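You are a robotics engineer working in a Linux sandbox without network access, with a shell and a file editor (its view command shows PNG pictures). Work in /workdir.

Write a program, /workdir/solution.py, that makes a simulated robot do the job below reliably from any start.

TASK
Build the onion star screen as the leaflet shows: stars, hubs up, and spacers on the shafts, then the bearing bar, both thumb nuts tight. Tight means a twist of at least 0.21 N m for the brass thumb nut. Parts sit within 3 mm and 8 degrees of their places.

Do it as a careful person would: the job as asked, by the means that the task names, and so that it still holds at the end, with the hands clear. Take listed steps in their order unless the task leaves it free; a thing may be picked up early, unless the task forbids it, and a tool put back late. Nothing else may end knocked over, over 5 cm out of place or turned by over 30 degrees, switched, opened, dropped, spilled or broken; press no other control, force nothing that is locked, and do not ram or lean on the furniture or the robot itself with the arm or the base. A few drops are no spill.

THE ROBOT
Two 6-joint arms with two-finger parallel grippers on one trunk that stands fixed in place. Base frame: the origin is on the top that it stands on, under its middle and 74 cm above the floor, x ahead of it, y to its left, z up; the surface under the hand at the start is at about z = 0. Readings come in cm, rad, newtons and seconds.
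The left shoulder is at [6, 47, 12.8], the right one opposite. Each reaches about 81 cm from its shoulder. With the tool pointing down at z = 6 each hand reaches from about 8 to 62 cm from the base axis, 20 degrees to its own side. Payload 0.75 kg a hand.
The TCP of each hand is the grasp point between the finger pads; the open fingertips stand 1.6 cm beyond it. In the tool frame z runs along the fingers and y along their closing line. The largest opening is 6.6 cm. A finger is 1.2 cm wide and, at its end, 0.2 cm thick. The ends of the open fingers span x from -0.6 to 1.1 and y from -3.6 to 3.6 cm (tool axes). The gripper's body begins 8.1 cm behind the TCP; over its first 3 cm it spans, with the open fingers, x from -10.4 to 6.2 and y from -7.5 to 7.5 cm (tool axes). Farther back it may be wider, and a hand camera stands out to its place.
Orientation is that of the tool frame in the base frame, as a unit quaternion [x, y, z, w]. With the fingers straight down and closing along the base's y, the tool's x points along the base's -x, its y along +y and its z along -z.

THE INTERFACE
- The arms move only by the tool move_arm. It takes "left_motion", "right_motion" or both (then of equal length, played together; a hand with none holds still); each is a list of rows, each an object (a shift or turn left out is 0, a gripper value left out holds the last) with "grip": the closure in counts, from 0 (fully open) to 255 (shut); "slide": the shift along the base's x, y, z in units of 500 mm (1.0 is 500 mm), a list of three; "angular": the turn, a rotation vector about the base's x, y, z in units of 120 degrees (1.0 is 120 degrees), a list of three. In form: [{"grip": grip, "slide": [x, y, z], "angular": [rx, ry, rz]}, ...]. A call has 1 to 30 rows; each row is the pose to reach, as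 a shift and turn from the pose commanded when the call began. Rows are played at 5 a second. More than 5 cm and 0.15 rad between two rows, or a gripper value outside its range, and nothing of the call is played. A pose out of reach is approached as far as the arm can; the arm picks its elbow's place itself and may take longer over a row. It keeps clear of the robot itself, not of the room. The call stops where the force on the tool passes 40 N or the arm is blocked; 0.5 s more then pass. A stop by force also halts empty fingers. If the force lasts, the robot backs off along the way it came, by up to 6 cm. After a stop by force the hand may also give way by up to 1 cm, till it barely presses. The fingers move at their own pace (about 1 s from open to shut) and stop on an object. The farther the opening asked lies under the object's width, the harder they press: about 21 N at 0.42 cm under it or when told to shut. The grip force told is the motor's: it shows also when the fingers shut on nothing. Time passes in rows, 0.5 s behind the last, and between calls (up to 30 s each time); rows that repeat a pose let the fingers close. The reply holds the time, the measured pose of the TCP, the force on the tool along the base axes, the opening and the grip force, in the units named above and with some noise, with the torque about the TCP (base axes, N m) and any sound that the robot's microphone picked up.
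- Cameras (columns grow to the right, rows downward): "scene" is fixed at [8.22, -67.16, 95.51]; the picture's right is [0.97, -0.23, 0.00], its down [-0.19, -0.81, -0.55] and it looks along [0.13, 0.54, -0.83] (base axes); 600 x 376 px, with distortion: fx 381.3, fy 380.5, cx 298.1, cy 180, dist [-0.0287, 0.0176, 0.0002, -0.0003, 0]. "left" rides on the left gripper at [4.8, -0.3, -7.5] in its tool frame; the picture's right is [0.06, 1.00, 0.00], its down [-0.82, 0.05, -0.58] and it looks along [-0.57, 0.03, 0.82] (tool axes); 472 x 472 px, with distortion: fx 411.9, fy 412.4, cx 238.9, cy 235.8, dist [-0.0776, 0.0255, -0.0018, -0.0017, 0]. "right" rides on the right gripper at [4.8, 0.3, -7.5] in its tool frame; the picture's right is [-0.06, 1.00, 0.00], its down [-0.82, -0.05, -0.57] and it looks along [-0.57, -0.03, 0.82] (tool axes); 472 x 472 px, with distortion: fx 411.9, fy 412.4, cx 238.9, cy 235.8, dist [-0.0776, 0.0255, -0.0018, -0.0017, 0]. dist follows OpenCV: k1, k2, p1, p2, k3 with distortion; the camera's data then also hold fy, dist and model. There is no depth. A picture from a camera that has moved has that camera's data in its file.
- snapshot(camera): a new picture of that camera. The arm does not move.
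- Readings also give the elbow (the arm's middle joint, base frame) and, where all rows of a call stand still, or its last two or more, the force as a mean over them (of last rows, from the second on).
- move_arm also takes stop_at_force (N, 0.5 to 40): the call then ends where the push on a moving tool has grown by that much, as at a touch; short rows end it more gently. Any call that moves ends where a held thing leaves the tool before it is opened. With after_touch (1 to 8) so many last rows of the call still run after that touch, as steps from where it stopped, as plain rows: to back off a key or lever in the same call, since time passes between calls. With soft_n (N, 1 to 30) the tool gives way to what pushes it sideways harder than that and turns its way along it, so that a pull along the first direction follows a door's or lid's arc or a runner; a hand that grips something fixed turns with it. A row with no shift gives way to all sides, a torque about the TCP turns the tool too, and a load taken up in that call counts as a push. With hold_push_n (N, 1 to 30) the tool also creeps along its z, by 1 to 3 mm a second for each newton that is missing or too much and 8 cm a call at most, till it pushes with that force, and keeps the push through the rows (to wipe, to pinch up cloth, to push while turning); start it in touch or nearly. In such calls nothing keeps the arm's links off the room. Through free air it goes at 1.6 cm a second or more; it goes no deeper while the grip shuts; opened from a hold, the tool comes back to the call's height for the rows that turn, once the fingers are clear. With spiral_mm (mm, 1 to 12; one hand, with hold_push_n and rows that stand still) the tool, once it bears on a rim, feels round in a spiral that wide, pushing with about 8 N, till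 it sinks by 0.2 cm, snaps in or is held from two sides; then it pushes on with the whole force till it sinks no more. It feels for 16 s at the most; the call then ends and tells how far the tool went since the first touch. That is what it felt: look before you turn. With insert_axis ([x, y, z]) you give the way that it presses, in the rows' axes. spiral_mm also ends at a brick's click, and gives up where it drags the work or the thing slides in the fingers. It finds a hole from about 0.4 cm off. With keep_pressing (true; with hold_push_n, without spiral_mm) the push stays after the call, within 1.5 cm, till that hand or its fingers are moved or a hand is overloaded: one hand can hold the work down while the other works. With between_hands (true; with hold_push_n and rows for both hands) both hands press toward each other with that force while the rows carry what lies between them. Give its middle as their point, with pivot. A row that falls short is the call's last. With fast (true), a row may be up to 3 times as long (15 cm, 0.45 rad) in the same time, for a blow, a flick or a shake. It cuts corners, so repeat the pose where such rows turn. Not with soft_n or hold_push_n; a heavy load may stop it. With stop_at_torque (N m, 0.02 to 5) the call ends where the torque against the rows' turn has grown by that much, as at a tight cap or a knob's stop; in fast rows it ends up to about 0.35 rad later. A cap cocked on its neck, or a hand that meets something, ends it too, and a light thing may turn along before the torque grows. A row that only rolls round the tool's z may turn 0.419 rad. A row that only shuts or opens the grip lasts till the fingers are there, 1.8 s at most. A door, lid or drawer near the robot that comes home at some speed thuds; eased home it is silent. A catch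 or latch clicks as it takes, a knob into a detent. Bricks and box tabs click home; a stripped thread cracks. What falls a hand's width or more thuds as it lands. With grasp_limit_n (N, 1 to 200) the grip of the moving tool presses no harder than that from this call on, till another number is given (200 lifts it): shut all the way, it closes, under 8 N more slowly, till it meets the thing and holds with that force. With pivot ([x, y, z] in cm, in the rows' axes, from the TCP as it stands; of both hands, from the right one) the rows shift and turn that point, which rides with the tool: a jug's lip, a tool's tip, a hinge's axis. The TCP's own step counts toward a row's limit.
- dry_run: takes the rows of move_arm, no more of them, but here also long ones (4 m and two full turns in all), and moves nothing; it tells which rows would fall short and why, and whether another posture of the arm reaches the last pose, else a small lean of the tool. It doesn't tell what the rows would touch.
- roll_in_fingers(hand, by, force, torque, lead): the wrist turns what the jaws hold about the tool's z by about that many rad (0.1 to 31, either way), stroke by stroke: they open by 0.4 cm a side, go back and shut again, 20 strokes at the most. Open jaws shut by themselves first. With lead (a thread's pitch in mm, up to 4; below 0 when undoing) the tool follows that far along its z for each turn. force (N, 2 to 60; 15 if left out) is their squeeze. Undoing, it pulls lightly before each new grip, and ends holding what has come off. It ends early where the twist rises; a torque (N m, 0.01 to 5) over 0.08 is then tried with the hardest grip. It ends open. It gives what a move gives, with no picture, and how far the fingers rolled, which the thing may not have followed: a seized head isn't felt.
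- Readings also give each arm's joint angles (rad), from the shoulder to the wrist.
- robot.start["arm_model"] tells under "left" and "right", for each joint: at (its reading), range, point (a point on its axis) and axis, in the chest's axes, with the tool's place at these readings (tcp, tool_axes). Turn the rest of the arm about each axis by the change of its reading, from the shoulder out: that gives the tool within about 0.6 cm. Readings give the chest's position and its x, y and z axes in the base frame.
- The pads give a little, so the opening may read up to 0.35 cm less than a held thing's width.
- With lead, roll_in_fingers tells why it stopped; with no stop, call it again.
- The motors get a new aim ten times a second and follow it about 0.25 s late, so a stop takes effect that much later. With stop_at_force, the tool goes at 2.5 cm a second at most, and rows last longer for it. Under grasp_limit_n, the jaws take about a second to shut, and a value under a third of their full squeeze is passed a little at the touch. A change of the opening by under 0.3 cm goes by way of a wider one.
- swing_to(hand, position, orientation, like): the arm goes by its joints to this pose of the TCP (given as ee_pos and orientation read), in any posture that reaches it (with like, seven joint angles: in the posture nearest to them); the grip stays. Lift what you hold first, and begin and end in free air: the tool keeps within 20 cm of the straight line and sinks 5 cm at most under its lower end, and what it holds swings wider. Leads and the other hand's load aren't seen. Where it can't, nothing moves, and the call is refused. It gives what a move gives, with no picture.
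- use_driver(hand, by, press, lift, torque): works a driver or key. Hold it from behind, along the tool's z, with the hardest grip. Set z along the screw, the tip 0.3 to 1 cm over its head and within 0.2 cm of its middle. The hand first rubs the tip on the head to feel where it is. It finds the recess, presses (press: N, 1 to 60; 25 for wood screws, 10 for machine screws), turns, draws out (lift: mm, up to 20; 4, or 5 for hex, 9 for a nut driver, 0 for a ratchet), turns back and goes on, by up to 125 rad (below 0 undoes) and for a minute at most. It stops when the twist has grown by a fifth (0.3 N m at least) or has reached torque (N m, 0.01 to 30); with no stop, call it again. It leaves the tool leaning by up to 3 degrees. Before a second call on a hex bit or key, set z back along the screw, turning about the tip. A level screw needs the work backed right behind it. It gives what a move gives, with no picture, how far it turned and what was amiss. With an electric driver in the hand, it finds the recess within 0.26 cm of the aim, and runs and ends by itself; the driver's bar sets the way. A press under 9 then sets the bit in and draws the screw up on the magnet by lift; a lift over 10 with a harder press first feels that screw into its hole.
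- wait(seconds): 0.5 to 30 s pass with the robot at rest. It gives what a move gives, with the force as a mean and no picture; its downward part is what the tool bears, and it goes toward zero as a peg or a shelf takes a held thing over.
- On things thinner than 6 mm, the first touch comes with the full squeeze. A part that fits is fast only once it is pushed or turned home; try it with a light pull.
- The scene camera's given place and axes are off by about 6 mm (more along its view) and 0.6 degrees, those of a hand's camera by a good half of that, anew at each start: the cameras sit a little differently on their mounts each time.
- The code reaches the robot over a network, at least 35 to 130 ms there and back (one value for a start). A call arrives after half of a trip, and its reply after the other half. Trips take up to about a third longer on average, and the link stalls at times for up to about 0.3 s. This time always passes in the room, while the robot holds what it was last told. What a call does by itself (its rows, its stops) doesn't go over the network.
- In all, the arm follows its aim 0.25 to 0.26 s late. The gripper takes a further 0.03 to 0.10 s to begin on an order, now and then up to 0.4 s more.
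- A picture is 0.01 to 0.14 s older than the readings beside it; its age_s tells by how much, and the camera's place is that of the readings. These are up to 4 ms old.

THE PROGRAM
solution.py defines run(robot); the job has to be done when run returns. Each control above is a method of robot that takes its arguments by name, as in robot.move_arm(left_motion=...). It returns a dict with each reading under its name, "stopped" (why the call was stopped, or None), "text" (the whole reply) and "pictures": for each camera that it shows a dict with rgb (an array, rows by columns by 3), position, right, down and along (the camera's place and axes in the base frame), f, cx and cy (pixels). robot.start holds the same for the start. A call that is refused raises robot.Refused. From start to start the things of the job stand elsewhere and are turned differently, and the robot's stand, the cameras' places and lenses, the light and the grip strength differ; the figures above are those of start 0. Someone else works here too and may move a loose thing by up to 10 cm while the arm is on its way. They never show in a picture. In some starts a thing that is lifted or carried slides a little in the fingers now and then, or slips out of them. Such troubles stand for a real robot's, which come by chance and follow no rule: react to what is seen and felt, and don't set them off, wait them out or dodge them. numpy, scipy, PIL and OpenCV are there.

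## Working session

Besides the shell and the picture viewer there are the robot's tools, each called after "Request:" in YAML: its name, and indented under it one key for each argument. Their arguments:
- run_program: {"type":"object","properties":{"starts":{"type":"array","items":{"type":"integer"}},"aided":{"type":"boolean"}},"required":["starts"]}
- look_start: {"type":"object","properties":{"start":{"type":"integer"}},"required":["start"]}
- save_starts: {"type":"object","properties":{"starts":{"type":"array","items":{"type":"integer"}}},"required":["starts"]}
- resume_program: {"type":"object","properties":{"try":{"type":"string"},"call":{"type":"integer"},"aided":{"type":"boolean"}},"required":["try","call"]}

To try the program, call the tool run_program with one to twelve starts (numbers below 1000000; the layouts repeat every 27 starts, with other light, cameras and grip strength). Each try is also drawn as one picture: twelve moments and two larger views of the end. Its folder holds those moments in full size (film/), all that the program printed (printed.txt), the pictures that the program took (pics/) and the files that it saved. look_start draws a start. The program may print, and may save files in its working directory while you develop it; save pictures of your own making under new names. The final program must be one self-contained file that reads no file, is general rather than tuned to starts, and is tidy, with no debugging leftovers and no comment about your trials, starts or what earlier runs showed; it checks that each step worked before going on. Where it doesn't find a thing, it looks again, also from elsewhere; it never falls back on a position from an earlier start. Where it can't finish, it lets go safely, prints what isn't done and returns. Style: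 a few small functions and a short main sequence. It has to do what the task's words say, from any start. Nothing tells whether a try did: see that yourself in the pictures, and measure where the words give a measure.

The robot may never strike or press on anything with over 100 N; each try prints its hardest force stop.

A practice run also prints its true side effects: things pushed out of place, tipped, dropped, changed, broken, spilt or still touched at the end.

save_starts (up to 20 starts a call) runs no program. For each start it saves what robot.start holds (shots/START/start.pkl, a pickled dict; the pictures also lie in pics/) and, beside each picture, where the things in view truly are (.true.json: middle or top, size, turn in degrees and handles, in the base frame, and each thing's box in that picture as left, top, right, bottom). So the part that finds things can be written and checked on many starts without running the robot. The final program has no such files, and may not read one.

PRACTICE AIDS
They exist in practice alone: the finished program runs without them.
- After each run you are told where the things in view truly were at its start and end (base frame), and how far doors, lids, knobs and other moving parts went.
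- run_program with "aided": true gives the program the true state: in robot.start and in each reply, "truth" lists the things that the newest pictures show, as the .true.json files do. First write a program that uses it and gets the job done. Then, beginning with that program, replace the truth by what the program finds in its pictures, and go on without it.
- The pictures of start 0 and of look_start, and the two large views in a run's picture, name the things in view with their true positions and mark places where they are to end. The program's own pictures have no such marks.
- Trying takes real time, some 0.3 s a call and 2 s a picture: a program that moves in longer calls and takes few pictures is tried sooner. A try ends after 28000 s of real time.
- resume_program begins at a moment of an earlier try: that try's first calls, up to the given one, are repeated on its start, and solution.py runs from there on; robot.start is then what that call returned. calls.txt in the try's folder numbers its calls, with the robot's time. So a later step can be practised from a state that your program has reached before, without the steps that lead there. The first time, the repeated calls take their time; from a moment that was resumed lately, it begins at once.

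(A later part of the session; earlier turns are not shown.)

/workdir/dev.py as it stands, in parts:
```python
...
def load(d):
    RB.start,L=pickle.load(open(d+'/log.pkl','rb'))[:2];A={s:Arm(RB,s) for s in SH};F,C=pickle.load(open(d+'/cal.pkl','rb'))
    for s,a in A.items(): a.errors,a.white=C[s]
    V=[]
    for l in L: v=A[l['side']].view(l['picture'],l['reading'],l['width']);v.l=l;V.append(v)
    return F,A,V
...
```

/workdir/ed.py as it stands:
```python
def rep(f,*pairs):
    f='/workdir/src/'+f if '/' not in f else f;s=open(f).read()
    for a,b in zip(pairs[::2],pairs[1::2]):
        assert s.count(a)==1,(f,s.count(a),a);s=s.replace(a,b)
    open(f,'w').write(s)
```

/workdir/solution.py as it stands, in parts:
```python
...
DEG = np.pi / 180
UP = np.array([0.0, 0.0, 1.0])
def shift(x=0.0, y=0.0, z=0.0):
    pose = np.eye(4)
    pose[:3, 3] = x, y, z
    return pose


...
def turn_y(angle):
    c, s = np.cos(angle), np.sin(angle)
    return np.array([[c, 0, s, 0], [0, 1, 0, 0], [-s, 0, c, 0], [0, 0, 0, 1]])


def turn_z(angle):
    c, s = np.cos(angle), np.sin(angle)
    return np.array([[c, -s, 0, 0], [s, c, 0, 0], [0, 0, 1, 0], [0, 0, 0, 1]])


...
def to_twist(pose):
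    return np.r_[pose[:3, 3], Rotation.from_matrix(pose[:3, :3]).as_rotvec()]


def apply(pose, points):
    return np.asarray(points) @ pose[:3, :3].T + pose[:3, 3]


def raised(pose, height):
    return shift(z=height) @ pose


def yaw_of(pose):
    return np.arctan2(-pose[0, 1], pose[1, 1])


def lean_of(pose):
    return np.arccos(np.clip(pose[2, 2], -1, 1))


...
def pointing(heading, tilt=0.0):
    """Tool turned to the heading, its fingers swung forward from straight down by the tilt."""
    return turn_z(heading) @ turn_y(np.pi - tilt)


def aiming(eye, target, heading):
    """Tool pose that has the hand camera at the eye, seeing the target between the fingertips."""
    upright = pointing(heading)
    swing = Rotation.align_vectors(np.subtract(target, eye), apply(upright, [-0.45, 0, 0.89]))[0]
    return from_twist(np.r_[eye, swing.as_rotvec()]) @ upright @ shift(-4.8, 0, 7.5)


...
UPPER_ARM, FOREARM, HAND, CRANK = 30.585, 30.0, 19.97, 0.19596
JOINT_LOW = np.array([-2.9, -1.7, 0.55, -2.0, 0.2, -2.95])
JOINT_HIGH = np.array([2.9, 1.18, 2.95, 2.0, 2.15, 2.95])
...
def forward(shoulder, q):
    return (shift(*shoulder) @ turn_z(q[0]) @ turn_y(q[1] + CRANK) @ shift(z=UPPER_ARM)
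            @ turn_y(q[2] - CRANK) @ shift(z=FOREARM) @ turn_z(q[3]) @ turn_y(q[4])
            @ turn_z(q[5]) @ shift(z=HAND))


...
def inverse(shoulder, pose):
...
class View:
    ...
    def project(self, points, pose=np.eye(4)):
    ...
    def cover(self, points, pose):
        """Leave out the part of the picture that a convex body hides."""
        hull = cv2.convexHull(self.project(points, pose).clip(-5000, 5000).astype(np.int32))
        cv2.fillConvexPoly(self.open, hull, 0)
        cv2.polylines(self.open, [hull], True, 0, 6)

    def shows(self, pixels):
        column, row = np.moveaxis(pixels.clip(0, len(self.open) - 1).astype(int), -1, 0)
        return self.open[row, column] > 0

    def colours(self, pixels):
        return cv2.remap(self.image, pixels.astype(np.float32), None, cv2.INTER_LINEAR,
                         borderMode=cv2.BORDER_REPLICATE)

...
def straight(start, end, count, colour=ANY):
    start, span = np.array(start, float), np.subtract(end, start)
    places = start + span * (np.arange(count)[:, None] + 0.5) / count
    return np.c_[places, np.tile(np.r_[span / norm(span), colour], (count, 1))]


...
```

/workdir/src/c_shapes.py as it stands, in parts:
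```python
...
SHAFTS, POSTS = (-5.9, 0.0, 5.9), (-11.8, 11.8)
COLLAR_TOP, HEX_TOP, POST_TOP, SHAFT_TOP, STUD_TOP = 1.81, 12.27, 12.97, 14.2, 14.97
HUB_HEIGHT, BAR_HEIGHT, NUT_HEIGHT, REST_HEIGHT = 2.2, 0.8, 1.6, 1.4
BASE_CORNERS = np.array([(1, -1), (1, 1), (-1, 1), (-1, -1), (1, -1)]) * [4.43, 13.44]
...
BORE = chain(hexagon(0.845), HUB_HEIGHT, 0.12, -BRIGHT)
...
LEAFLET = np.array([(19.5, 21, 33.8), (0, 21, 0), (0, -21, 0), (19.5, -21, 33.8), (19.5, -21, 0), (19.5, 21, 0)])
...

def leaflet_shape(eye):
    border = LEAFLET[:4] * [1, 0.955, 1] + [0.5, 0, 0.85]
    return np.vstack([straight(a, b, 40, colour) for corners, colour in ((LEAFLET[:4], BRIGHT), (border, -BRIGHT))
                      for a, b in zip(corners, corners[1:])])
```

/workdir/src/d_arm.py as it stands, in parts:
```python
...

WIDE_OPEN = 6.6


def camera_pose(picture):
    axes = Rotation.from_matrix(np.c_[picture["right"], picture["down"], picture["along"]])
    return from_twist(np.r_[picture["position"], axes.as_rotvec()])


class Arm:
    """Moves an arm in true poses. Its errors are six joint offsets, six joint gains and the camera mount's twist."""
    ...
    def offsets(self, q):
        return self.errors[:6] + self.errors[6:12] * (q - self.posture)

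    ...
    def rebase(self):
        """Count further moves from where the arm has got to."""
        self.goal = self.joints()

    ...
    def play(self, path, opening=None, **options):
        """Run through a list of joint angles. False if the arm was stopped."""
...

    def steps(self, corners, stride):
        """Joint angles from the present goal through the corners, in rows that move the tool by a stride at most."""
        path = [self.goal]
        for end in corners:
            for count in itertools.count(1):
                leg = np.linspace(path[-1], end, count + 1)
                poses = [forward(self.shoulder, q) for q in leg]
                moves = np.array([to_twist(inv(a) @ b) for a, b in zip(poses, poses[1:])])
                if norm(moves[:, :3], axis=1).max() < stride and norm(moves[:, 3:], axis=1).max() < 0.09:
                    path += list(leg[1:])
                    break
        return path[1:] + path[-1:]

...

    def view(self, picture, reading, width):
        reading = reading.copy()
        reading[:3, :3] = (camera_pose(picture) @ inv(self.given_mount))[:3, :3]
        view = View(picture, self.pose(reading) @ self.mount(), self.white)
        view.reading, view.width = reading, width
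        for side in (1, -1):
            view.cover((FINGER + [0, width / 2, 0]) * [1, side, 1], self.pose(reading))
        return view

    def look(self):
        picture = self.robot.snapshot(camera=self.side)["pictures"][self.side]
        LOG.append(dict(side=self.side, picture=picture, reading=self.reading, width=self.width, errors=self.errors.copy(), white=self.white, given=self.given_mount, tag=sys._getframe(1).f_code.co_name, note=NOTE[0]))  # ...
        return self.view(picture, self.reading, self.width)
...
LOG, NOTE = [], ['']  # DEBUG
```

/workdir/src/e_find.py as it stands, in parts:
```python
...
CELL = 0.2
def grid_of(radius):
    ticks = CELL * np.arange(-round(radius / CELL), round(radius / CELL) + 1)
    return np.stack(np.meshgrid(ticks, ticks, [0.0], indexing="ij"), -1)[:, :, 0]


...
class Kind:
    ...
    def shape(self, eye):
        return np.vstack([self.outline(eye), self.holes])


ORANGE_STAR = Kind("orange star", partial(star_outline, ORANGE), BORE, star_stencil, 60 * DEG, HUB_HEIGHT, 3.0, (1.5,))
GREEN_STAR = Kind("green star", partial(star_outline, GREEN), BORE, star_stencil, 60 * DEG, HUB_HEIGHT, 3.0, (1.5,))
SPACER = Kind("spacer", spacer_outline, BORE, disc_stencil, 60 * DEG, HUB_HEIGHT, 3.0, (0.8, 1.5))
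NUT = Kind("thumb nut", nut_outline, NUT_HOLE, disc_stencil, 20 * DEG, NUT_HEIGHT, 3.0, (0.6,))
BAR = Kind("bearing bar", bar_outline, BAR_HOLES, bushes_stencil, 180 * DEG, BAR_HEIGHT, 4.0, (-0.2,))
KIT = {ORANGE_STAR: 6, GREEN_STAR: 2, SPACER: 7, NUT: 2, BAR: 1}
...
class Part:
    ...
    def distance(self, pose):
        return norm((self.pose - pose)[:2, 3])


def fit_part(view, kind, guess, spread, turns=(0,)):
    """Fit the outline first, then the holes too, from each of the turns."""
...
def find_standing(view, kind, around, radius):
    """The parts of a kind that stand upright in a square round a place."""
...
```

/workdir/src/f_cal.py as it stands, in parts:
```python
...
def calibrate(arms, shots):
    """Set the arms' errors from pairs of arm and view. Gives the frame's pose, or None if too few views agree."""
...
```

```bash
cd /workdir && export OMP_NUM_THREADS=1 && python - <<'E'
from ed import rep
s=open('src/c_shapes.py').read();s=s[:s.index('def leaflet_shape')]+'''def block(xs, ys, zs, gap=0.9):
    """Points on the faces of a box."""
    ticks = [np.linspace(low, high, int(np.ceil((high - low) / gap)) + 1) for low, high in (xs, ys, zs)]
    points = np.stack(np.meshgrid(*ticks), -1).reshape(-1, 3)
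    return points[((points == points.min(0)) | (points == points.max(0))).any(1)]


@cache
def hand_body(opening):
    """Points on the hand, in the tool frame."""
    finger = np.vstack([block((-0.3 - 2.3 * t, 0.95 + 2.0 * t), (0.5 * t, 0.25 + 2.55 * t), (z, z))
                        for z in np.linspace(1.65, -7, 12) for t in [min(1, (1.65 - z) / 6.15)]]) + [0, opening / 2, 0]
    return np.vstack([finger, finger * [1, -1, 1], block((-3.5, 3), (-7.4, 7.4), (-9.8, -7)),
                      block((3, 6.2), (-1.2, 1.2), (-9.2, -7)), block((-11, -3.5), (-2.8, 2.8), (-13.5, -9.4)),
                      block((-3.5, 3.5), (-3.5, 3.5), (-23, -9.8), 1.8)])
'''
open('src/c_shapes.py','w').write(s)
s=open('src/d_arm.py').read()
s=s[:s.index('    def steps')]+'''    def reaches(self, pose, spare=0.0):
        q = inverse(self.shoulder, pose)
        read = q - self.offsets(q)
        elbow_y = self.shoulder[1] + UPPER_ARM * np.sin(q[1] + CRANK) * np.sin(q[0])
        return (read > JOINT_LOW + spare).all() and (read < JOINT_HIGH - spare).all() and abs(elbow_y) < ELBOW_ROOM

    def line(self, poses, stride=3.0):
        """Joint angles along straight lines through the poses, in rows that are a stride apart at most."""
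        path, ahead = [self.goal], [inverse(self.shoulder, pose) for pose in poses]
        while ahead:
            here, there = forward(self.shoulder, path[-1]), forward(self.shoulder, ahead[0])
            step = to_twist(inv(here) @ there)
            count = np.ceil(max(norm(step[:3]) / stride, norm(step[3:]) / 0.1))
            if count <= 1:
                path.append(ahead.pop(0))
            else:
                between = forward(self.shoulder, path[-1] + (ahead[0] - path[-1]) / count)
                between[:3, 3] = (here + (there - here) / count)[:3, 3]
                path.append(inverse(self.shoulder, between))
            if len(path) > 400:
                raise Trouble("the way is out of reach")
        return path[1:] + path[-1:]

    def move(self, *poses, stride=3.0, **options):
        return self.play(self.line(poses, stride), **options)

    def grip(self, opening, **options):
        self.play([self.goal] * 6, opening, **options)

    def settle(self, pose, tolerance, points=((0, 0, 1.6),)):
        """Come down on a pose in free air, again and again, until the points of the tool are where they should be."""
        for attempt in range(8):
            self.goal = self.goal + (self.joints() - self.goal) * (0.6 if attempt else 1.0)
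            self.move(raised(pose, 0.6), raised(pose, 0.6), raised(pose, 0.3), pose, stride=1.5)
            miss = apply(self.pose(), points) - apply(pose, points)
            if norm(miss * [1, 1, 0.5], axis=1).max() < tolerance:
                break
        dbg('settle', attempt + 1, miss)  # DEBUG

'''+s[s.index('    def view'):]
s=s.replace('WIDE_OPEN = 6.6\n','''WIDE_OPEN = 6.6
ELBOW_ROOM = 51.0


class Trouble(Exception):
    """A step didn't work."""
''')
s+='''def dbg(*a):  # DEBUG
    print('  [%d]' % len(LOG), *[np.round(x, 2).tolist() if isinstance(x, (np.ndarray, float, np.floating)) else x for x in a])  # DEBUG
def brief(p):  # DEBUG
    t = to_twist(p @ turn_z(-yaw_of(p))); return np.r_[t[:3], (t[3:5] / DEG).round(1), round(yaw_of(p) / DEG, 1)]  # DEBUG
'''
open('src/d_arm.py','w').write(s)
E
cat >> src/e_find.py <<'E'


def find_leaflet(views):
    """The pose at which the leaflet's white margin is brightest against what lies beside it."""
    edge = np.vstack([straight(a, b, 16) for a, b in zip(LEAFLET[:3], LEAFLET[1:4])])
    inward = 0.45 * np.cross([-0.866, 0, 0.5], edge[:, 3:6])
    places = np.array(list(itertools.product(np.arange(44, 64, 0.4), np.arange(-14, 14, 0.4), [0])))
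    yaws = np.arange(-3, 4) * DEG
    scores = np.zeros((len(yaws), len(places)))
    for (row, yaw), view in itertools.product(enumerate(yaws), views):
        inner, outer = (view.project(places[:, None] + apply(turn_z(yaw), edge[:, :3] + k * inward)) for k in (1, -1))
        rise = (view.colours(inner) - view.colours(outer)).mean(-1)
        scores[row] += (rise.clip(-0.1, 0.25) * view.shows(inner) * view.shows(outer)).sum(1)
    row, place = np.unravel_index(scores.argmax(), scores.shape)
    return shift(*places[place]) @ turn_z(yaws[row])
E
cat > src/g_world.py <<'E'


# ---------------------------------------------------------------- what stands where

MAP_CORNER = np.array([-20.0, -70.0, 0.0])
MAP = MAP_CORNER + CELL * np.stack(np.mgrid[:500, :700, :1], -1)[:, :, 0]
WALL_X, WALL_Y = 74.0, 58.5
MARGINS = (2.0, 1.0, 0.4)


class Bench:
    """The frame, the leaflet, the loose parts and the parts that are already fitted."""

    def __init__(self, arms, frame, leaflet):
        self.arms, self.frame, self.leaflet = arms, frame, leaflet
        self.loose, self.fitted = [], []
        self.fixed = np.where((MAP[..., 0] > WALL_X) | (abs(MAP[..., 1]) > WALL_Y), 99.0, 0.0)
        x, y, _ = np.moveaxis(apply(inv(leaflet), MAP), -1, 0)
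        self.fixed += (x > 0) * (abs(y) < LEAFLET[0, 1]) * (0.4 + x * LEAFLET[0, 2] / LEAFLET[0, 0])
        raise_disc(self.fixed, np.eye(4), 5.0, 99)
        for arm in arms:
            raise_disc(self.fixed, shift(*arm.shoulder[:2]), 10.5, 2.0)
            raise_disc(self.fixed, shift(*arm.shoulder[:2]), 8.0, 17.0)
        raise_box(self.fixed, frame, BASE_CORNERS[1], 1.35)
        raise_box(self.fixed, frame, (1.3, 16.0), 0.8)
        for y in SHAFTS + POSTS:
            raise_disc(self.fixed, frame @ shift(y=y), 0.8, POST_TOP)
            raise_disc(self.fixed, frame @ shift(y=y), 0.5, SHAFT_TOP if y in SHAFTS else STUD_TOP)

    def relief(self, without=None, also=()):
        heights = self.fixed.copy()
        for part in self.loose + self.fitted + list(also):
            if part is without:
                continue
            if part.kind is BAR:
                raise_box(heights, part.pose, (2.0, 13.5), BAR_HEIGHT)
            else:
                raise_disc(heights, part.pose, 1.5, part.kind.height)
            if part.kind.stencil is star_stencil:
                raise_disc(heights, part.pose, 4.1, 1.15)
        return Relief(heights)

    def screen(self, view):
        """Leave the leaflet and the fitted parts out of a view."""
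        view.cover(LEAFLET, self.leaflet)
        return view

    def notice(self, part):
        """Take in a sighting of a loose part, unless it is on the frame or known better already."""
        if (abs((inv(self.frame) @ part.pose)[:2, 3]) < BASE_CORNERS[1]).all():
            return
        same = [other for other in self.loose if other.kind is part.kind and (part.kind is BAR or other.distance(part.pose) < 2.5)]
        self.loose = [other for other in self.loose if other not in same] + [max([part] + same, key=lambda p: p.support)]

    def search(self, view, kinds):
        middle = view.camera @ shift(z=-view.camera[2, 3] / view.camera[2, 2])
        for kind in kinds:
            for part in find_standing(self.screen(view), kind, middle, 26):
                self.notice(part)


def near(pose, radius):
    low, high = (((pose[:2, 3] + k * radius - MAP_CORNER[:2]) / CELL).clip(0).astype(int) for k in (-1, 1))
    return np.s_[low[0]:high[0] + 2, low[1]:high[1] + 2]


def raise_disc(heights, pose, radius, top):
    area = near(pose, radius)
    inside = norm((MAP[area] - pose[:3, 3])[..., :2], axis=-1) < radius
    heights[area] = np.maximum(heights[area], inside * (pose[2, 3] + top))


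def raise_box(heights, pose, half, top):
    area = near(pose, norm(half))
    inside = (abs(apply(turn_z(-yaw_of(pose)), MAP[area] - pose[:3, 3])[..., :2]) < half).all(-1)
    heights[area] = np.maximum(heights[area], inside * (pose[2, 3] + top))


class Relief:
    """The height of the obstacles over the table, with each of them widened by each of the margins."""

    def __init__(self, heights):
        self.widened = {margin: cv2.dilate(heights.astype(np.float32),
                                           (norm(grid_of(margin), axis=-1) < margin + 0.01).astype(np.uint8))
                        for margin in MARGINS}

    def overlap(self, body, pose, margin):
        """How far a body must be raised from the pose to be free; below 0, how far it can sink."""
        points = apply(pose, body)
        cells = ((points - MAP_CORNER)[:, :2] / CELL).round().astype(int).clip(0, np.array(MAP.shape[:2]) - 1)
        return (self.widened[margin][cells[:, 0], cells[:, 1]] - points[:, 2]).max()

    def route(self, arm, pose, body):
        """Poses that lead the arm to the pose, over whatever stands in the way."""
        start, end = arm.goal, inverse(arm.shoulder, pose)
        sweep = norm(apply(pose, body) - apply(arm.pose(), body), axis=1).max() + 8 * abs(end - start)[5]
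        legs = int(sweep / 4) + 2
        share = np.linspace(0, 1, 6 * legs + 1)[:, None]
        for margin, tuck in itertools.product(MARGINS, (0, 0.25, 0.5, -0.3)):
            joints = start + share * (end - start) + tuck * np.sin(np.pi * share) * [0, -0.7, 1, 0, -0.5, 0]
            poses = [forward(arm.shoulder, q) for q in joints]
            lifts = [max(0.0, self.overlap(body, between, margin) + 0.6 * margin) for between in poses]
            lifts = ndimage.maximum_filter1d(lifts, 13)[::6]
            lifts = np.minimum(np.maximum.accumulate(lifts), np.maximum.accumulate(lifts[::-1])[::-1])
            way = [raised(between, lift) for between, lift in zip(poses[::6], lifts)]
            if lifts.max() < 20 and all(arm.reaches(between, -0.03) for between in way):
                return way + way[-1:] + [pose]
        return None
E
cat > src/h_plan.py <<'E'


# ---------------------------------------------------------------- choosing how to take a part

FINGERTIPS = shift(0.3, 0, 1.6)
HOVER = 2.5
ROOM_TO_GRASP, ROOM_TO_RELEASE = 1.2, 0.8


@dataclass
class Seat:
    """Where a part is to go, and how far above that it must be held to get there."""
    kind: Kind
    pose: np.ndarray
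    entry: float
    on_frame: bool = True


@dataclass
class Plan:
    cost: float
    arm: Arm
    part: Part
    hold: np.ndarray
    seat: Seat


def hold_of(heading, tilt, height):
    """The tool's pose in the part's frame."""
    return shift(z=height + 0.6 * abs(np.sin(tilt))) @ pointing(heading, tilt) @ inv(FINGERTIPS)


def strain(arm, pose, rise):
    """A cost for working between a pose and one above it; infinite if the arm can't."""
    if not (arm.reaches(pose, 0.08) and arm.reaches(raised(pose, rise), 0.08)):
        return np.inf
    q = inverse(arm.shoulder, raised(pose, rise))
    return 1.5 * q[3] ** 2 + 0.3 * q[5] ** 2 + 6 * max(0, 0.9 - q[2])


def crowding(relief, body, pose):
    return sum(cost for margin, cost in zip(MARGINS, (0.5, 2.0, np.inf)) if relief.overlap(body, pose, margin) > 0)


def placing(arm, relief, seat, hold):
    """The cheapest of the alike turns of a part on its seat: the cost and the part's pose."""
    body, options = hand_body(seat.kind.width + ROOM_TO_RELEASE), []
    for turn in np.arange(0, 2 * np.pi - 0.01, seat.kind.period):
        pose = seat.pose @ turn_z(turn)
        cost = strain(arm, pose @ hold, seat.entry + 1.6)
        if cost < np.inf and seat.on_frame and seat.kind.holes is BORE:
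            fall = max(0.0, relief.overlap(body, pose @ hold, MARGINS[-1]) + 0.5)
            cost += 0.5 * fall if pose[2, 3] + fall < HEX_TOP - 1.2 else np.inf
        elif cost < np.inf:
            cost += crowding(relief, body, pose @ hold)
        options.append((cost, pose))
    return min(options, key=lambda option: option[0])


def plan_transfer(arm, relief, part, seat):
    """The best way for an arm to take a part and put it on a seat, or None."""
    kind, best = part.kind, None
    headings = (-90, 90) if kind is BAR else range(0, 360, 10)
    tilts = (0,) if kind is NUT and seat.on_frame else (15, 20, 25, 8, 32, 0, 40, -10, 50, -20)
    for height, tilt in itertools.product(kind.grip_heights, tilts):
        basic = ((tilt - tilts[0]) / 15) ** 2 + 2 * (height - kind.grip_heights[0])
        for heading in headings if best is None or basic < best.cost else ():
            hold = hold_of(heading * DEG, tilt * DEG, height)
            cost, limit = basic + strain(arm, part.pose @ hold, HOVER + 2), best.cost if best else np.inf
            if cost < limit:
                cost += crowding(relief, hand_body(kind.width + ROOM_TO_GRASP), part.pose @ hold)
            if cost < limit:
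                cost += placing(arm, relief, seat, hold)[0]
            if cost < limit:
                best = Plan(cost, arm, part, hold, seat)
    return best


def cheapest(plans):
    return min(filter(None, plans), key=lambda plan: plan.cost, default=None)


def free_places(bench, part):
    """Places on the table with room all round for a part, the roomiest first."""
    taken = bench.relief(part).widened[MARGINS[-1]] > 0
    room = ndimage.distance_transform_edt(~taken) * CELL - (4.2 if part.kind.stencil is star_stencil else 1.5)
    cells = sorted(zip(*np.nonzero(room[::10, ::10] > 1.2)), key=lambda cell: -room[::10, ::10][cell])
    places = []
    for place in (MAP[::10, ::10][cell] for cell in cells):
        if 10 < place[0] < 48 and abs(place[1]) < 36 and all(norm(place - other) > 6 for other in places):
            places.append(place)
    return [shift(*place) for place in places]


def plan_by_way_of_table(bench, part, seat, later=()):
    """A plan that puts the part down at a place from which one of the arms can fit it well."""
    now, then, plans = bench.relief(part), bench.relief(part, later), []
    for place in free_places(bench, part):
        first = cheapest(plan_transfer(arm, now, part, Seat(part.kind, place, 1.5, False)) for arm in bench.arms)
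        second = first and cheapest(plan_transfer(arm, then, Part(part.kind, place), seat) for arm in bench.arms)
        if second:
            first.cost += 2 * second.cost
            plans.append(first)
            if second.cost < 3.5:
                break
    return cheapest(plans)


def viewpoints(arm, relief, target, distance, heading):
    """Tool poses from which the camera sees the target, the best first."""
    options = []
    for pitch, turn in itertools.product((25, 10, 40, -10, 52, 62), (0, -25, 25, -50, 50, -90, 90)):
        bearing = heading + turn * DEG
        eye = target + apply(turn_z(bearing) @ turn_y(-pitch * DEG), distance * UP)
        pose = aiming(eye, target, bearing)
        cost = strain(arm, pose, 0) + abs(pitch - 25) / 20 + abs(turn) / 60
        if cost < np.inf and relief.overlap(hand_body(WIDE_OPEN), pose, MARGINS[1]) < -1:
            hidden = relief.overlap(np.linspace(target, eye, 30)[3:], np.eye(4), MARGINS[1]) > 0
            options.append((cost + 4 * hidden, pose))
    return [pose for _, pose in sorted(options, key=lambda option: option[0])]
E
cat > src/i_work.py <<'E'


# ---------------------------------------------------------------- handling the parts

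SURVEY = [((20, 14, 36), (14, 8), 80), ((20, 28, 36), (15, 26), 60), ((29, 30, 38), (33, 28), 40),
          ((36, 18, 34), (48, 8), 40), ((38, 25, 34), (56, 21), 15), ((44, 42, 34), (54, 43), 0), ((28, 45, 38), (30, 46), 0)]


def parking(arm):
    return shift(28, 42 * arm.sign, 24) @ pointing(0)


def survey(arms):
    """Calibrate both arms on the frame and find everything on the table."""
    for arm in arms:
        arm.move(parking(arm), opening=WIDE_OPEN)
    shots, overviews = [], []
    for arm in arms:
        looks = [(shots, eye[:3], (31, 2, 3), eye[3]) for eye in CALIBRATION_EYES]
        for album, eye, target, heading in looks + [(overviews, eye, (*at, 0), heading) for eye, at, heading in SURVEY]:
            mirror = np.array([1, arm.sign, 1])
            arm.rebase()
            arm.move(aiming(mirror * eye, mirror * target, -arm.sign * heading * DEG))
            NOTE[0] = 'cal' if album is shots else 'sur'  # DEBUG
            album.append((arm, arm.look()))
        arm.move(parking(arm))
    frame = calibrate(arms, shots)
    if frame is None:
        raise Trouble("the frame wasn't found")
    views = [arm.view(view.picture, view.reading, view.width) for arm, view in overviews + shots]
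    bench = Bench(arms, frame, find_leaflet([view for view in views[:len(overviews)] if 33 < view.camera[0, 3] < 41]))
    for view in views:
        if view.camera[2, 2] < -0.75:
            bench.search(view, KIT)
    for part in bench.loose:
        if part.kind is BAR:
            for end in (-8.8, 8.8):
                raise_box(bench.fixed, part.pose @ shift(y=end), (3.2, 0.8), 0)
    dbg('leaflet', brief(bench.leaflet), 'found', [sum(p.kind is k for p in bench.loose) for k in KIT])  # DEBUG
    return bench


def load_of(kind, hold):
    """Points on the hand and on the part in it, in the tool frame."""
    x, y = (2.0, 13.5) if kind is BAR else (4.2, 4.2) if kind.stencil is star_stencil else (1.5, 1.5)
    points = block((-x, x), (-y, y), (0, 0), 0.5)
    return np.vstack([hand_body(kind.width), apply(inv(hold), points[norm(points, axis=1) < y + 0.2])])


def travel(arm, relief, goals, body, **options):
    """Go to the first of the goals that can be got to."""
    arm.rebase()
    way = next(filter(None, (relief.route(arm, goal, body) for goal in goals)), None)
    if way is None:
        raise Trouble("no free way for the arm")
    if not arm.move(*way, **options):
        raise Trouble("the arm was stopped on its way")


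def take_turn(bench, arm):
    """Get the other arm out of the way."""
    for other in bench.arms:
        if other is not arm and norm((other.pose() - parking(other))[:3, 3]) > 4:
            travel(other, bench.relief(), [parking(other)], hand_body(WIDE_OPEN), opening=WIDE_OPEN)


def inspect(bench, arm, part, heading):
    """Look at a loose part from close by, and correct its pose."""
    relief = bench.relief()
    goals = [pose for distance in ((24, 30) if part.kind is BAR else (17, 23, 30))
             for pose in viewpoints(arm, relief, part.pose[:3, 3] + part.kind.height * UP, distance, heading)[:4]]
    travel(arm, relief, goals, hand_body(WIDE_OPEN), opening=WIDE_OPEN)
    view = bench.screen(arm.look())
    found = find_standing(view, part.kind, part.pose, 14)
    found = [other for other in found if other.distance(part.pose) < 2.5]
    if not found:
        bench.loose.remove(part)
        raise Trouble(f"the {part.kind.name} isn't where it was")
    SHOW(part.kind, found[0].pose)  # DEBUG
    dbg('inspect', brief(found[0].pose), 'moved', (found[0].pose - part.pose)[:3, 3], found[0].support)  # DEBUG
    part.pose = found[0].pose


def measure_hold(arm, kind, hold):
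    """How the part really sits in the fingers."""
    view = arm.look()
    tool = arm.pose(view.reading)
    fit = fit_part(view, kind, tool @ inv(hold), [0.3] * 3 + [0.05, 0.05, 0.002 if kind is NUT else 0.1])
    SHOW(kind, fit.pose)  # DEBUG
    dbg('hold', brief(turn_z(-yaw_of(hold)) @ hold @ inv(tool) @ fit.pose @ turn_z(yaw_of(hold))), 'sup', fit.support, 'w', arm.width)  # DEBUG
    if fit.support < 0.55 or abs(arm.width - kind.width + 0.15) > 0.4:
        raise Trouble(f"the {kind.name} isn't in the fingers as it should be")
    return inv(fit.pose) @ tool


def pick(bench, plan):
    """Take the part of a plan off the table. Gives the tool's pose in the part's frame."""
    arm, part, kind = plan.arm, plan.part, plan.part.kind
    take_turn(bench, arm)
    inspect(bench, arm, part, yaw_of(part.pose @ plan.hold))
    relief = bench.relief(part)
    plan = plan_transfer(arm, relief, part, plan.seat)
    if plan is None:
        raise Trouble(f"the {kind.name} can't be taken as planned")
    dbg('plan', arm.side, plan.cost, 'heading', yaw_of(part.pose @ plan.hold) / DEG, 'tilt', 180 - lean_of(plan.hold) / DEG)  # DEBUG
    opening = kind.width + ROOM_TO_GRASP
    arm.grip(opening)
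    travel(arm, bench.relief(), [raised(part.pose @ plan.hold, HOVER + 0.6)], hand_body(opening))
    arm.settle(raised(part.pose @ plan.hold, HOVER - 0.6), 0.2)
    fit = fit_part(arm.look(), kind, part.pose, [0.3] * 3 + [0.004, 0.004, 0.002 if kind is NUT else 0.05])
    SHOW(kind, fit.pose)  # DEBUG
    dbg('pre', brief(inv(part.pose) @ fit.pose), fit.support)  # DEBUG
    if fit.support < 0.6:
        raise Trouble(f"the {kind.name} has moved")
    grasp = fit.pose @ plan.hold
    arm.rebase()
    arm.move(raised(grasp, 1.2), grasp, stride=0.7)
    dbg('down', (arm.pose() - grasp)[:3, 3], arm.force)  # DEBUG
    arm.grip(0)
    hold = inv(fit.pose) @ arm.pose()
    arm.move(raised(grasp, HOVER + 0.5), stride=1.0)
    bench.loose.remove(part)
    return measure_hold(arm, kind, hold)


def bring(bench, arm, seat, hold):
    """Carry the part to just above its seat. Gives the part's pose on the seat, and the hold as it is then."""
    relief = bench.relief()
    cost, pose = placing(arm, relief, seat, hold)
    if cost == np.inf:
        raise Trouble(f"the {seat.kind.name} sits too askew in the fingers")
    travel(arm, relief, [raised(pose @ hold, seat.entry + 1.2)], load_of(seat.kind, hold))
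    return pose, measure_hold(arm, seat.kind, hold)


def let_go(arm, kind, rise):
    arm.grip(kind.width + ROOM_TO_RELEASE)
    arm.move(raised(forward(arm.shoulder, arm.goal), rise), stride=2.0)


def set_down(bench, arm, seat, pose, hold):
    arm.settle(raised(pose @ hold, 1.0), 0.2)
    arm.move(raised(pose @ hold, -0.1), stride=0.5)
    let_go(arm, seat.kind, HOVER + 0.5)
    bench.loose.append(Part(seat.kind, pose, 0.0))


def slide_on(bench, arm, seat, pose, hold):
    """Lower a star or spacer over its shaft as far as the hand can follow it."""
    def at(height, turn=0.0):
        return raised(pose, height - pose[2, 3]) @ turn_z(turn) @ hold

    def sink(height, *turns):
        arm.move(*[at(height, turn * DEG) for turn in turns or (0,)], stride=0.5)
        dbg('sink', height, brief(inv(raised(pose, height - pose[2, 3])) @ arm.pose() @ inv(hold)), arm.force)  # DEBUG
        return (arm.pose() - at(height))[2, 3] < 0.35

    arm.settle(at(SHAFT_TOP + 0.4), 0.1, [inv(hold)[:3, 3]])
    if not (sink(SHAFT_TOP - 0.9) and (sink(HEX_TOP - 0.6) or sink(HEX_TOP - 0.6, 5, 10, 0, -5, -10, 0))):
        arm.look()  # DEBUG
        raise Trouble(f"the {seat.kind.name} didn't go over the shaft")
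    fall = max(0.0, bench.relief().overlap(hand_body(seat.kind.width + ROOM_TO_RELEASE), pose @ hold, MARGINS[-1]) + 0.5)
    dbg('fall', fall, 'heading', yaw_of(pose @ hold) / DEG)  # DEBUG
    lowest = pose[2, 3] + fall
    for height in np.linspace(HEX_TOP - 0.6, lowest, int((HEX_TOP - lowest) / 2) + 2)[1:]:
        if not sink(height):
            break
    arm.look()  # DEBUG
    let_go(arm, seat.kind, STUD_TOP + 0.5 - height)
    bench.fitted.append(Part(seat.kind, pose))
    travel(arm, bench.relief(), viewpoints(arm, bench.relief(), pose[:3, 3] + 2 * UP, 30 - pose[2, 3], -arm.sign * 35 * DEG), hand_body(WIDE_OPEN), opening=WIDE_OPEN)
    fit = fit_part(arm.look(), seat.kind, pose, [0.1, 0.1, 0.5, 0.01, 0.01, 0.1])
    SHOW(seat.kind, fit.pose)  # DEBUG
    dbg('seated', brief(inv(pose) @ fit.pose), fit.support)  # DEBUG


def choose(bench, seat):
    """A plan for the seat. Parts close to the frame go first, and each side's parts go to that side."""
    def rank(part):
        x, y, _ = (inv(bench.frame) @ part.pose)[:3, 3]
        side = np.sign(round((inv(bench.frame) @ seat.pose)[1, 3]))
        return (-side * y if side else abs(y)) - 100 * (part.kind is SPACER and np.hypot(x, max(0, abs(y) - 7)) < 10)

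    parts = sorted((part for part in bench.loose if part.kind is seat.kind), key=rank)
    for part in parts:
        relief = bench.relief(part)
        plan = cheapest(plan_transfer(arm, relief, part, seat) for arm in bench.arms)
        if plan and plan.cost < 8:
            return plan
    return next(filter(None, (plan_by_way_of_table(bench, part, seat) for part in parts)), None)


def fit_one(bench, seat):
    for _ in range(3):
        plan = choose(bench, seat)
        print('==', seat.kind.name, brief(inv(bench.frame) @ seat.pose)[1:3], 'from', plan.part.pose[:2, 3].round(1), '' if plan.seat.on_frame else 'VIA %s' % plan.seat.pose[:2, 3], 't', plan.arm.reply['time'])  # DEBUG
        NOTE[0] = seat.kind.name  # DEBUG
        hold = pick(bench, plan)
        pose, hold = bring(bench, plan.arm, plan.seat, hold)
        if plan.seat is seat:
            return slide_on(bench, plan.arm, seat, pose, hold)
        set_down(bench, plan.arm, plan.seat, pose, hold)


def seats_of(frame):
    seats = []
    for layer in range(5):
        z = COLLAR_TOP + layer * HUB_HEIGHT
        row = ((SPACER, 0), (SPACER, 2), (GREEN_STAR, 1)) if layer % 2 else ((SPACER, 1), (ORANGE_STAR, 0), (ORANGE_STAR, 2))
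        seats += [Seat(kind, frame @ shift(0, SHAFTS[shaft], z), SHAFT_TOP - z) for kind, shaft in row]
    return seats


def work(robot):
    bench = survey([Arm(robot, "left"), Arm(robot, "right")])
    for seat in seats_of(bench.frame):
        fit_one(bench, seat)
    take_turn(bench, None)
E
cat > src/w_debug.py <<'E'
def SHOW(kind, pose):  # DEBUG
    LOG[-1].setdefault('show', []).append((kind.name, pose))  # DEBUG
def run(robot):  # DEBUG
    import traceback  # DEBUG
    try:  # DEBUG
        work(robot)  # DEBUG
    except Exception:  # DEBUG
        print(traceback.format_exc())  # DEBUG
    for l in LOG: l['picture'] = {k: v for k, v in l['picture'].items() if k != 'rgb'} | {'png': cv2.imencode('.png', l['picture']['rgb'])[1]}  # DEBUG
    pickle.dump((robot.start, LOG), open('log.pkl', 'wb'))  # DEBUG
E
cat > build.sh <<'E'
#!/bin/bash
cd /workdir; cat src/[a-w]_*.py $@ > solution.py; python -c "import ast;ast.parse(open('solution.py').read())"; wc -l solution.py
E
chmod +x build.sh; ./build.sh
cat > t2.py <<'E'
from dev import *
for k in map(int,sys.argv[1:]):
    F,A,V=load(f'runs/008_start{k}');t=time.time()
    b=Bench(list(A.values()),F,find_leaflet([V[i] for i in(11,12,27,28)]));print(k,brief(b.leaflet),time.time()-t)
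    for v in V:
        if v.camera[2,2]<-.75: b.search(v,KIT)
    print([sum(p.kind is k for p in b.loose) for k in KIT],time.time()-t)
    for s in seats_of(F):
        while 1:
            t=time.time();p=choose(b,s)
            if not p: print('NONE');break
            c,pose=placing(p.arm,b.relief(p.part),p.seat,p.hold);b.loose.remove(p.part)
            print(s.kind.name,p.part.pose[:2,3].round(),p.arm.side,'c %.1f h %.0f t %.0f H %.0f fall %.1f %.1fs'%(p.cost,yaw_of(p.part.pose@p.hold)/DEG,180-lean_of(p.hold)/DEG,yaw_of(pose@p.hold)/DEG,b.relief().overlap(hand_body(3.8),pose@p.hold,.4)+.5,time.time()-t),'' if p.seat is s else pose[:2,3])
            (b.fitted if p.seat is s else b.loose).append(Part(s.kind,pose))
            if p.seat is s: break
E
python t2.py 0 12
```

```text
1123 solution.py
0 [54.  -5.6  0.   0.   0.  -0. ] 0.7455630302429199
[6, 2, 7, 2, 1] 12.339551210403442
spacer [23. -6.] right c 2.0 h 59 t 15 H 0 fall 3.1 0.4s 
orange star [ 47. -47.] right c 1.6 h 0 t 8 H 60 fall 2.7 0.2s 
orange star [32. 34.] left c 1.9 h -9 t 8 H -70 fall 2.7 0.2s 
spacer [ 39. -20.] right c 3.2 h 111 t 15 H 90 fall 3.3 0.2s 
spacer [39. -1.] right c 3.7 h 13 t 8 H 70 fall 1.2 0.2s 
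green star [30. 20.] left c 1.7 h -46 t 25 H -80 fall 2.3 0.2s 
spacer [ 48. -11.] right c 0.2 h 36 t 8 H 60 fall -1.0 0.2s 
orange star [ 27. -28.] right c 0.2 h 38 t 15 H 70 fall 0.2 0.1s 
orange star [13. 25.] left c 0.8 h -119 t 8 H -50 fall -0.1 0.1s 
spacer [ 47. -29.] right c 0.0 h 29 t 15 H 60 fall 0.0 0.1s 
spacer [57. 27.] left c 0.0 h -15 t 15 H -60 fall -0.8 0.1s 
green star [ 35. -45.] right c 0.0 h -3 t 15 H 60 fall -1.5 0.1s 
spacer [ 42. -12.] right c 0.8 h 79 t 15 H 70 fall -1.3 0.1s 
orange star [  9. -13.] right c 0.1 h 82 t 15 H 70 fall -1.1 0.1s 
orange star [14.  4.] left c 0.1 h -101 t 15 H -50 fall -1.4 0.1s 
12 [54.   3.6  0.   0.   0.  -1. ] 0.7530066967010498
[6, 2, 7, 2, 1] 12.344884395599365
spacer [24.  1.] left c 3.4 h -10 t 20 H -10 fall 4.3 0.4s 
orange star [ 34. -39.] right c 1.6 h 7 t 8 H 70 fall 2.7 0.2s 
orange star [39. 42.] left c 1.6 h 3 t 8 H -70 fall 2.7 0.2s 
spacer [38.  1.] right c 5.3 h 0 t 8 H 70 fall 0.5 0.3s 
spacer [13. 20.] left c 0.9 h -90 t 8 H -60 fall 1.2 0.2s 
green star [37. 22.] left c 1.0 h -82 t 8 H -110 fall 0.5 0.1s 
spacer [50.  5.] left c 0.5 h -46 t 15 H -70 fall 0.1 0.1s 
orange star [ 23. -11.] right c 0.1 h 82 t 15 H 70 fall -0.0 0.1s 
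orange star [20. 41.] left c 2.8 h -43 t 10 H -60 fall -0.9 0.2s 
spacer [49. -9.] right c 0.0 h 40 t 15 H 60 fall 0.0 0.1s 
spacer [43. 10.] left c 0.2 h -15 t 15 H -60 fall -0.4 0.1s 
green star [  7. -31.] right c 2.2 h -33 t 20 H 90 fall -1.1 0.1s 
spacer [18.  5.] left c 0.0 h -77 t 15 H -60 fall -1.3 0.1s 
orange star [40. -9.] right c 0.8 h 120 t 15 H 40 fall -0.7 0.1s 
orange star [22. 27.] left c 0.1 h -68 t 15 H -60 fall -1.1 0.1s 
```

Request:
run_program:
  starts: [0]

```text
start 0: the program ran to its end; ended at 16 s after 9 calls; force stops 0; side effects: none; picture: runs/009_start0/film.png
truly, at the start (base frame, cm): cleaning star middle [13.8, 24.6, 1.1], turned 81.0 degrees; hex spacer middle [38.9, -20.4, 1.1], turned 113.0 degrees; cleaning star middle [9.7, -13.1, 1.1], turned 162.0 degrees; hex spacer middle [23.1, -5.9, 1.1], turned 88.0 degrees; cleaning star middle [30.4, 19.3, 1.1], turned -176.0 degrees; hex spacer middle [42.6, -12.5, 1.1], turned -20.0 degrees; cleaning star middle [47.2, -47.1, 1.1], turned -90.0 degrees; hex spacer middle [48.2, -11.1, 1.1], turned -115.0 degrees; cleaning star middle [14.0, 4.1, 1.1], turned 159.0 degrees; hex spacer middle [57.5, 27.0, 1.1], turned -88.0 degrees; cleaning star middle [35.0, -45.3, 1.1], turned -33.0 degrees; hex spacer middle [47.2, -29.2, 1.1], turned 58.0 degrees; cleaning star middle [27.0, -28.5, 1.1], turned 58.0 degrees; hex spacer middle [39.3, -1.6, 1.1], turned -29.0 degrees; cleaning star middle [32.9, 34.0, 1.1], turned 151.0 degrees; bearing bar middle [48.8, 21.7, 1.8], turned -90.0 degrees
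truly, at the end (base frame, cm): cleaning star middle [13.8, 24.6, 1.1], turned 81.0 degrees; hex spacer middle [38.9, -20.4, 1.1], turned 113.0 degrees; cleaning star middle [9.7, -13.1, 1.1], turned 162.0 degrees; hex spacer middle [23.1, -5.9, 1.1], turned 88.0 degrees; cleaning star middle [30.4, 19.3, 1.1], turned -176.0 degrees; hex spacer middle [42.6, -12.5, 1.1], turned -20.0 degrees; cleaning star middle [47.2, -47.1, 1.1], turned -90.0 degrees; hex spacer middle [48.2, -11.1, 1.1], turned -115.0 degrees; cleaning star middle [14.0, 4.1, 1.1], turned 159.0 degrees; hex spacer middle [57.5, 27.0, 1.1], turned -88.0 degrees; cleaning star middle [35.0, -45.3, 1.1], turned -33.0 degrees; hex spacer middle [47.2, -29.2, 1.1], turned 58.0 degrees; cleaning star middle [27.0, -28.5, 1.1], turned 58.0 degrees; hex spacer middle [39.3, -1.6, 1.1], turned -29.0 degrees; cleaning star middle [32.9, 34.0, 1.1], turned 151.0 degrees; bearing bar middle [48.8, 21.7, 1.8], turned -90.0 degrees
Traceback (most recent call last):
  File "solution.py", line 1119, in run
    work(robot)  # DEBUG
    ~~~~^^^^^^^
  File "solution.py", line 1110, in work
    bench = survey([Arm(robot, "left"), Arm(robot, "right")])
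  File "solution.py", line 918, in survey
    arm.move(aiming(mirror * eye, mirror * target, -arm.sign * heading * DEG))
    ~~~~~~~~^^^^^^^^^^^^^^^^^^^^^^^^^^^^^^^^^^^^^^^^^^^^^^^^^^^^^^^^^^^^^^^^^^
  File "solution.py", line 430, in move
    return self.play(self.line(poses, stride), **options)
           ~~~~~~~~~^^^^^^^^^^^^^^^^^^^^^^^^^^^^^^^^^^^^^
  File "solution.py", line 399, in play
    if self.note(self.robot.move_arm(**{self.side + "_motion": rows}, **options))["stopped"]:
                 ~~~~~~~~~~~~~~~~~~~^^^^^^^^^^^^^^^^^^^^^^^^^^^^^^^^^^^^^^^^^^^^
Refused: row 1 steps farther than a row can; nothing moved
```

```bash
cd /workdir; wc -l src/*; d=$(ls -d runs/* | tail -1); head -90 $d/printed.txt
```

```text
  108 src/a_geo.py
  142 src/b_fit.py
   75 src/c_shapes.py
  138 src/d_arm.py
  144 src/e_find.py
   60 src/f_cal.py
  108 src/g_world.py
  120 src/h_plan.py
  218 src/i_work.py
   10 src/w_debug.py
   74 src/x_arm0.py
   45 src/x_exp1.py
   25 src/x_exp2.py
   16 src/x_exp3.py
 1283 total
Traceback (most recent call last):
  File "solution.py", line 1119, in run
    work(robot)  # DEBUG
    ~~~~^^^^^^^
  File "solution.py", line 1110, in work
    bench = survey([Arm(robot, "left"), Arm(robot, "right")])
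  File "solution.py", line 918, in survey
    arm.move(aiming(mirror * eye, mirror * target, -arm.sign * heading * DEG))
    ~~~~~~~~^^^^^^^^^^^^^^^^^^^^^^^^^^^^^^^^^^^^^^^^^^^^^^^^^^^^^^^^^^^^^^^^^^
  File "solution.py", line 430, in move
    return self.play(self.line(poses, stride), **options)
           ~~~~~~~~~^^^^^^^^^^^^^^^^^^^^^^^^^^^^^^^^^^^^^
  File "solution.py", line 399, in play
    if self.note(self.robot.move_arm(**{self.side + "_motion": rows}, **options))["stopped"]:
                 ~~~~~~~~~~~~~~~~~~~^^^^^^^^^^^^^^^^^^^^^^^^^^^^^^^^^^^^^^^^^^^^
Refused: row 1 steps farther than a row can; nothing moved
```

```bash
cd /workdir && python - <<'E'
from ed import rep
rep('d_arm.py','path.append(inverse(self.shoulder, between))','ahead.insert(0, inverse(self.shoulder, between))','if len(path) > 400:','if len(path) + len(ahead) > 400:','''            count = np.ceil(max(norm(step[:3]) / stride, norm(step[3:]) / 0.1))
            if count <= 1:
''','''            rows = max(norm(step[:3]) / stride, norm(step[3:]) / 0.09)
            count = np.ceil(rows)
            if rows < 1.15:
''')
E
./build.sh
```

```text
1124 solution.py
```

Request:
run_program:
  starts: [0]

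```text
start 0: the program ran to its end; ended at 150 s after 81 calls; force stops 0; side effects: star is still touched; picture: runs/010_start0/film.png
truly, at the start (base frame, cm): cleaning star middle [13.8, 24.6, 1.1], turned 81.0 degrees; hex spacer middle [38.9, -20.4, 1.1], turned 113.0 degrees; cleaning star middle [9.7, -13.1, 1.1], turned 162.0 degrees; hex spacer middle [23.1, -5.9, 1.1], turned 88.0 degrees; cleaning star middle [30.4, 19.3, 1.1], turned -176.0 degrees; hex spacer middle [42.6, -12.5, 1.1], turned -20.0 degrees; cleaning star middle [47.2, -47.1, 1.1], turned -90.0 degrees; hex spacer middle [48.2, -11.1, 1.1], turned -115.0 degrees; cleaning star middle [14.0, 4.1, 1.1], turned 159.0 degrees; hex spacer middle [57.5, 27.0, 1.1], turned -88.0 degrees; cleaning star middle [35.0, -45.3, 1.1], turned -33.0 degrees; hex spacer middle [47.2, -29.2, 1.1], turned 58.0 degrees; cleaning star middle [27.0, -28.5, 1.1], turned 58.0 degrees; hex spacer middle [39.3, -1.6, 1.1], turned -29.0 degrees; cleaning star middle [32.9, 34.0, 1.1], turned 151.0 degrees; bearing bar middle [48.8, 21.7, 1.8], turned -90.0 degrees
truly, at the end (base frame, cm): cleaning star middle [13.8, 24.6, 1.1], turned 81.0 degrees; hex spacer middle [38.9, -20.4, 1.1], turned 113.0 degrees; hex spacer middle [32.6, -6.1, 14.8], turned 30.0 degrees; cleaning star middle [30.4, 19.3, 1.1], turned -176.0 degrees; hex spacer middle [42.6, -12.5, 1.1], turned -20.0 degrees; cleaning star middle [47.2, -47.1, 1.1], turned -90.0 degrees; hex spacer middle [48.2, -11.1, 1.1], turned -115.0 degrees; cleaning star middle [14.0, 4.1, 1.1], turned 159.0 degrees; hex spacer middle [57.5, 27.0, 1.1], turned -88.0 degrees; cleaning star middle [35.0, -45.3, 1.1], turned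 -33.0 degrees; hex spacer middle [47.2, -29.2, 1.1], turned 58.0 degrees; cleaning star middle [27.0, -28.5, 1.1], turned 58.0 degrees; hex spacer middle [39.3, -1.6, 1.1], turned -29.0 degrees; cleaning star middle [32.9, 34.0, 1.1], turned 151.0 degrees; bearing bar middle [48.8, 21.7, 1.8], turned -90.0 degrees; brass thumb nut middle [41.5, 4.6, 0.8], turned 112.0 degrees
cal [32.33 -5.91] 0.33 misses [2.6 3.4 3.5 3.8] 16
  [30] leaflet [54.4, -5.6, 0.0, 0.0, 0.0, -0.0] found [6, 2, 7, 2, 1]
== spacer [0.   1.81] from [22.9 -5.8]  t 98.3
  [31] inspect [22.93, -5.84, -0.02, -0.0, 0.0, -1.9] moved [-0.02, -0.02, 0.16] 0.87
  [31] plan right 2.01 heading 58.06 tilt 15.0
  [31] settle 1 [[0.13, -0.14, 0.06]]
  [32] pre [0.01, 0.02, -0.01, -0.0, 0.0, -0.0] 0.99
  [32] down [-0.14, -0.08, 0.12] [1.1, 0.7, 4.1]
  [33] hold [-0.02, 0.03, 0.01, 0.2, -0.3, 0.0] sup 0.88 w 2.88
  [34] hold [0.0, 0.0, -0.01, 0.0, 0.2, 0.2] sup 0.93 w 2.88
  [34] settle 3 [[0.02, -0.05, 0.08]]
  [34] sink 13.3 [0.04, 0.02, 0.37, 0.2, 0.2, -0.1] [-0.2, 1.9, 4.2]
Traceback (most recent call last):
  File "solution.py", line 1120, in run
    work(robot)  # DEBUG
    ~~~~^^^^^^^
  File "solution.py", line 1113, in work
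    fit_one(bench, seat)
    ~~~~~~~^^^^^^^^^^^^^
  File "solution.py", line 1097, in fit_one
    return slide_on(bench, plan.arm, seat, pose, hold)
  File "solution.py", line 1057, in slide_on
    raise Trouble(f"the {seat.kind.name} didn't go over the shaft")
<run_path>.Trouble: the spacer didn't go over the shaft
```

```bash
cd /workdir; d=$(ls -d runs/* | tail -1); head -90 $d/printed.txt
```

```text
cal [32.33 -5.91] 0.33 misses [2.6 3.4 3.5 3.8] 16
  [30] leaflet [54.4, -5.6, 0.0, 0.0, 0.0, -0.0] found [6, 2, 7, 2, 1]
== spacer [0.   1.81] from [22.9 -5.8]  t 98.3
  [31] inspect [22.93, -5.84, -0.02, -0.0, 0.0, -1.9] moved [-0.02, -0.02, 0.16] 0.87
  [31] plan right 2.01 heading 58.06 tilt 15.0
  [31] settle 1 [[0.13, -0.14, 0.06]]
  [32] pre [0.01, 0.02, -0.01, -0.0, 0.0, -0.0] 0.99
  [32] down [-0.14, -0.08, 0.12] [1.1, 0.7, 4.1]
  [33] hold [-0.02, 0.03, 0.01, 0.2, -0.3, 0.0] sup 0.88 w 2.88
  [34] hold [0.0, 0.0, -0.01, 0.0, 0.2, 0.2] sup 0.93 w 2.88
  [34] settle 3 [[0.02, -0.05, 0.08]]
  [34] sink 13.3 [0.04, 0.02, 0.37, 0.2, 0.2, -0.1] [-0.2, 1.9, 4.2]
Traceback (most recent call last):
  File "solution.py", line 1120, in run
    work(robot)  # DEBUG
    ~~~~^^^^^^^
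  File "solution.py", line 1113, in work
    fit_one(bench, seat)
    ~~~~~~~^^^^^^^^^^^^^
  File "solution.py", line 1097, in fit_one
    return slide_on(bench, plan.arm, seat, pose, hold)
  File "solution.py", line 1057, in slide_on
    raise Trouble(f"the {seat.kind.name} didn't go over the shaft")
<run_path>.Trouble: the spacer didn't go over the shaft
```

```bash
cd /workdir && python - <<'E'
from ed import rep
rep('i_work.py','[2, 3] < 0.35','[2, 3] < 0.7','SHAFT_TOP - 0.9','SHAFT_TOP - 1.1','(sink(HEX_TOP - 0.6) or sink(HEX_TOP - 0.6, 5','(sink(HEX_TOP - 0.9) or sink(HEX_TOP - 0.9, 5','np.linspace(HEX_TOP - 0.6','np.linspace(HEX_TOP - 0.9')
E
./build.sh
```

```text
1124 solution.py
```

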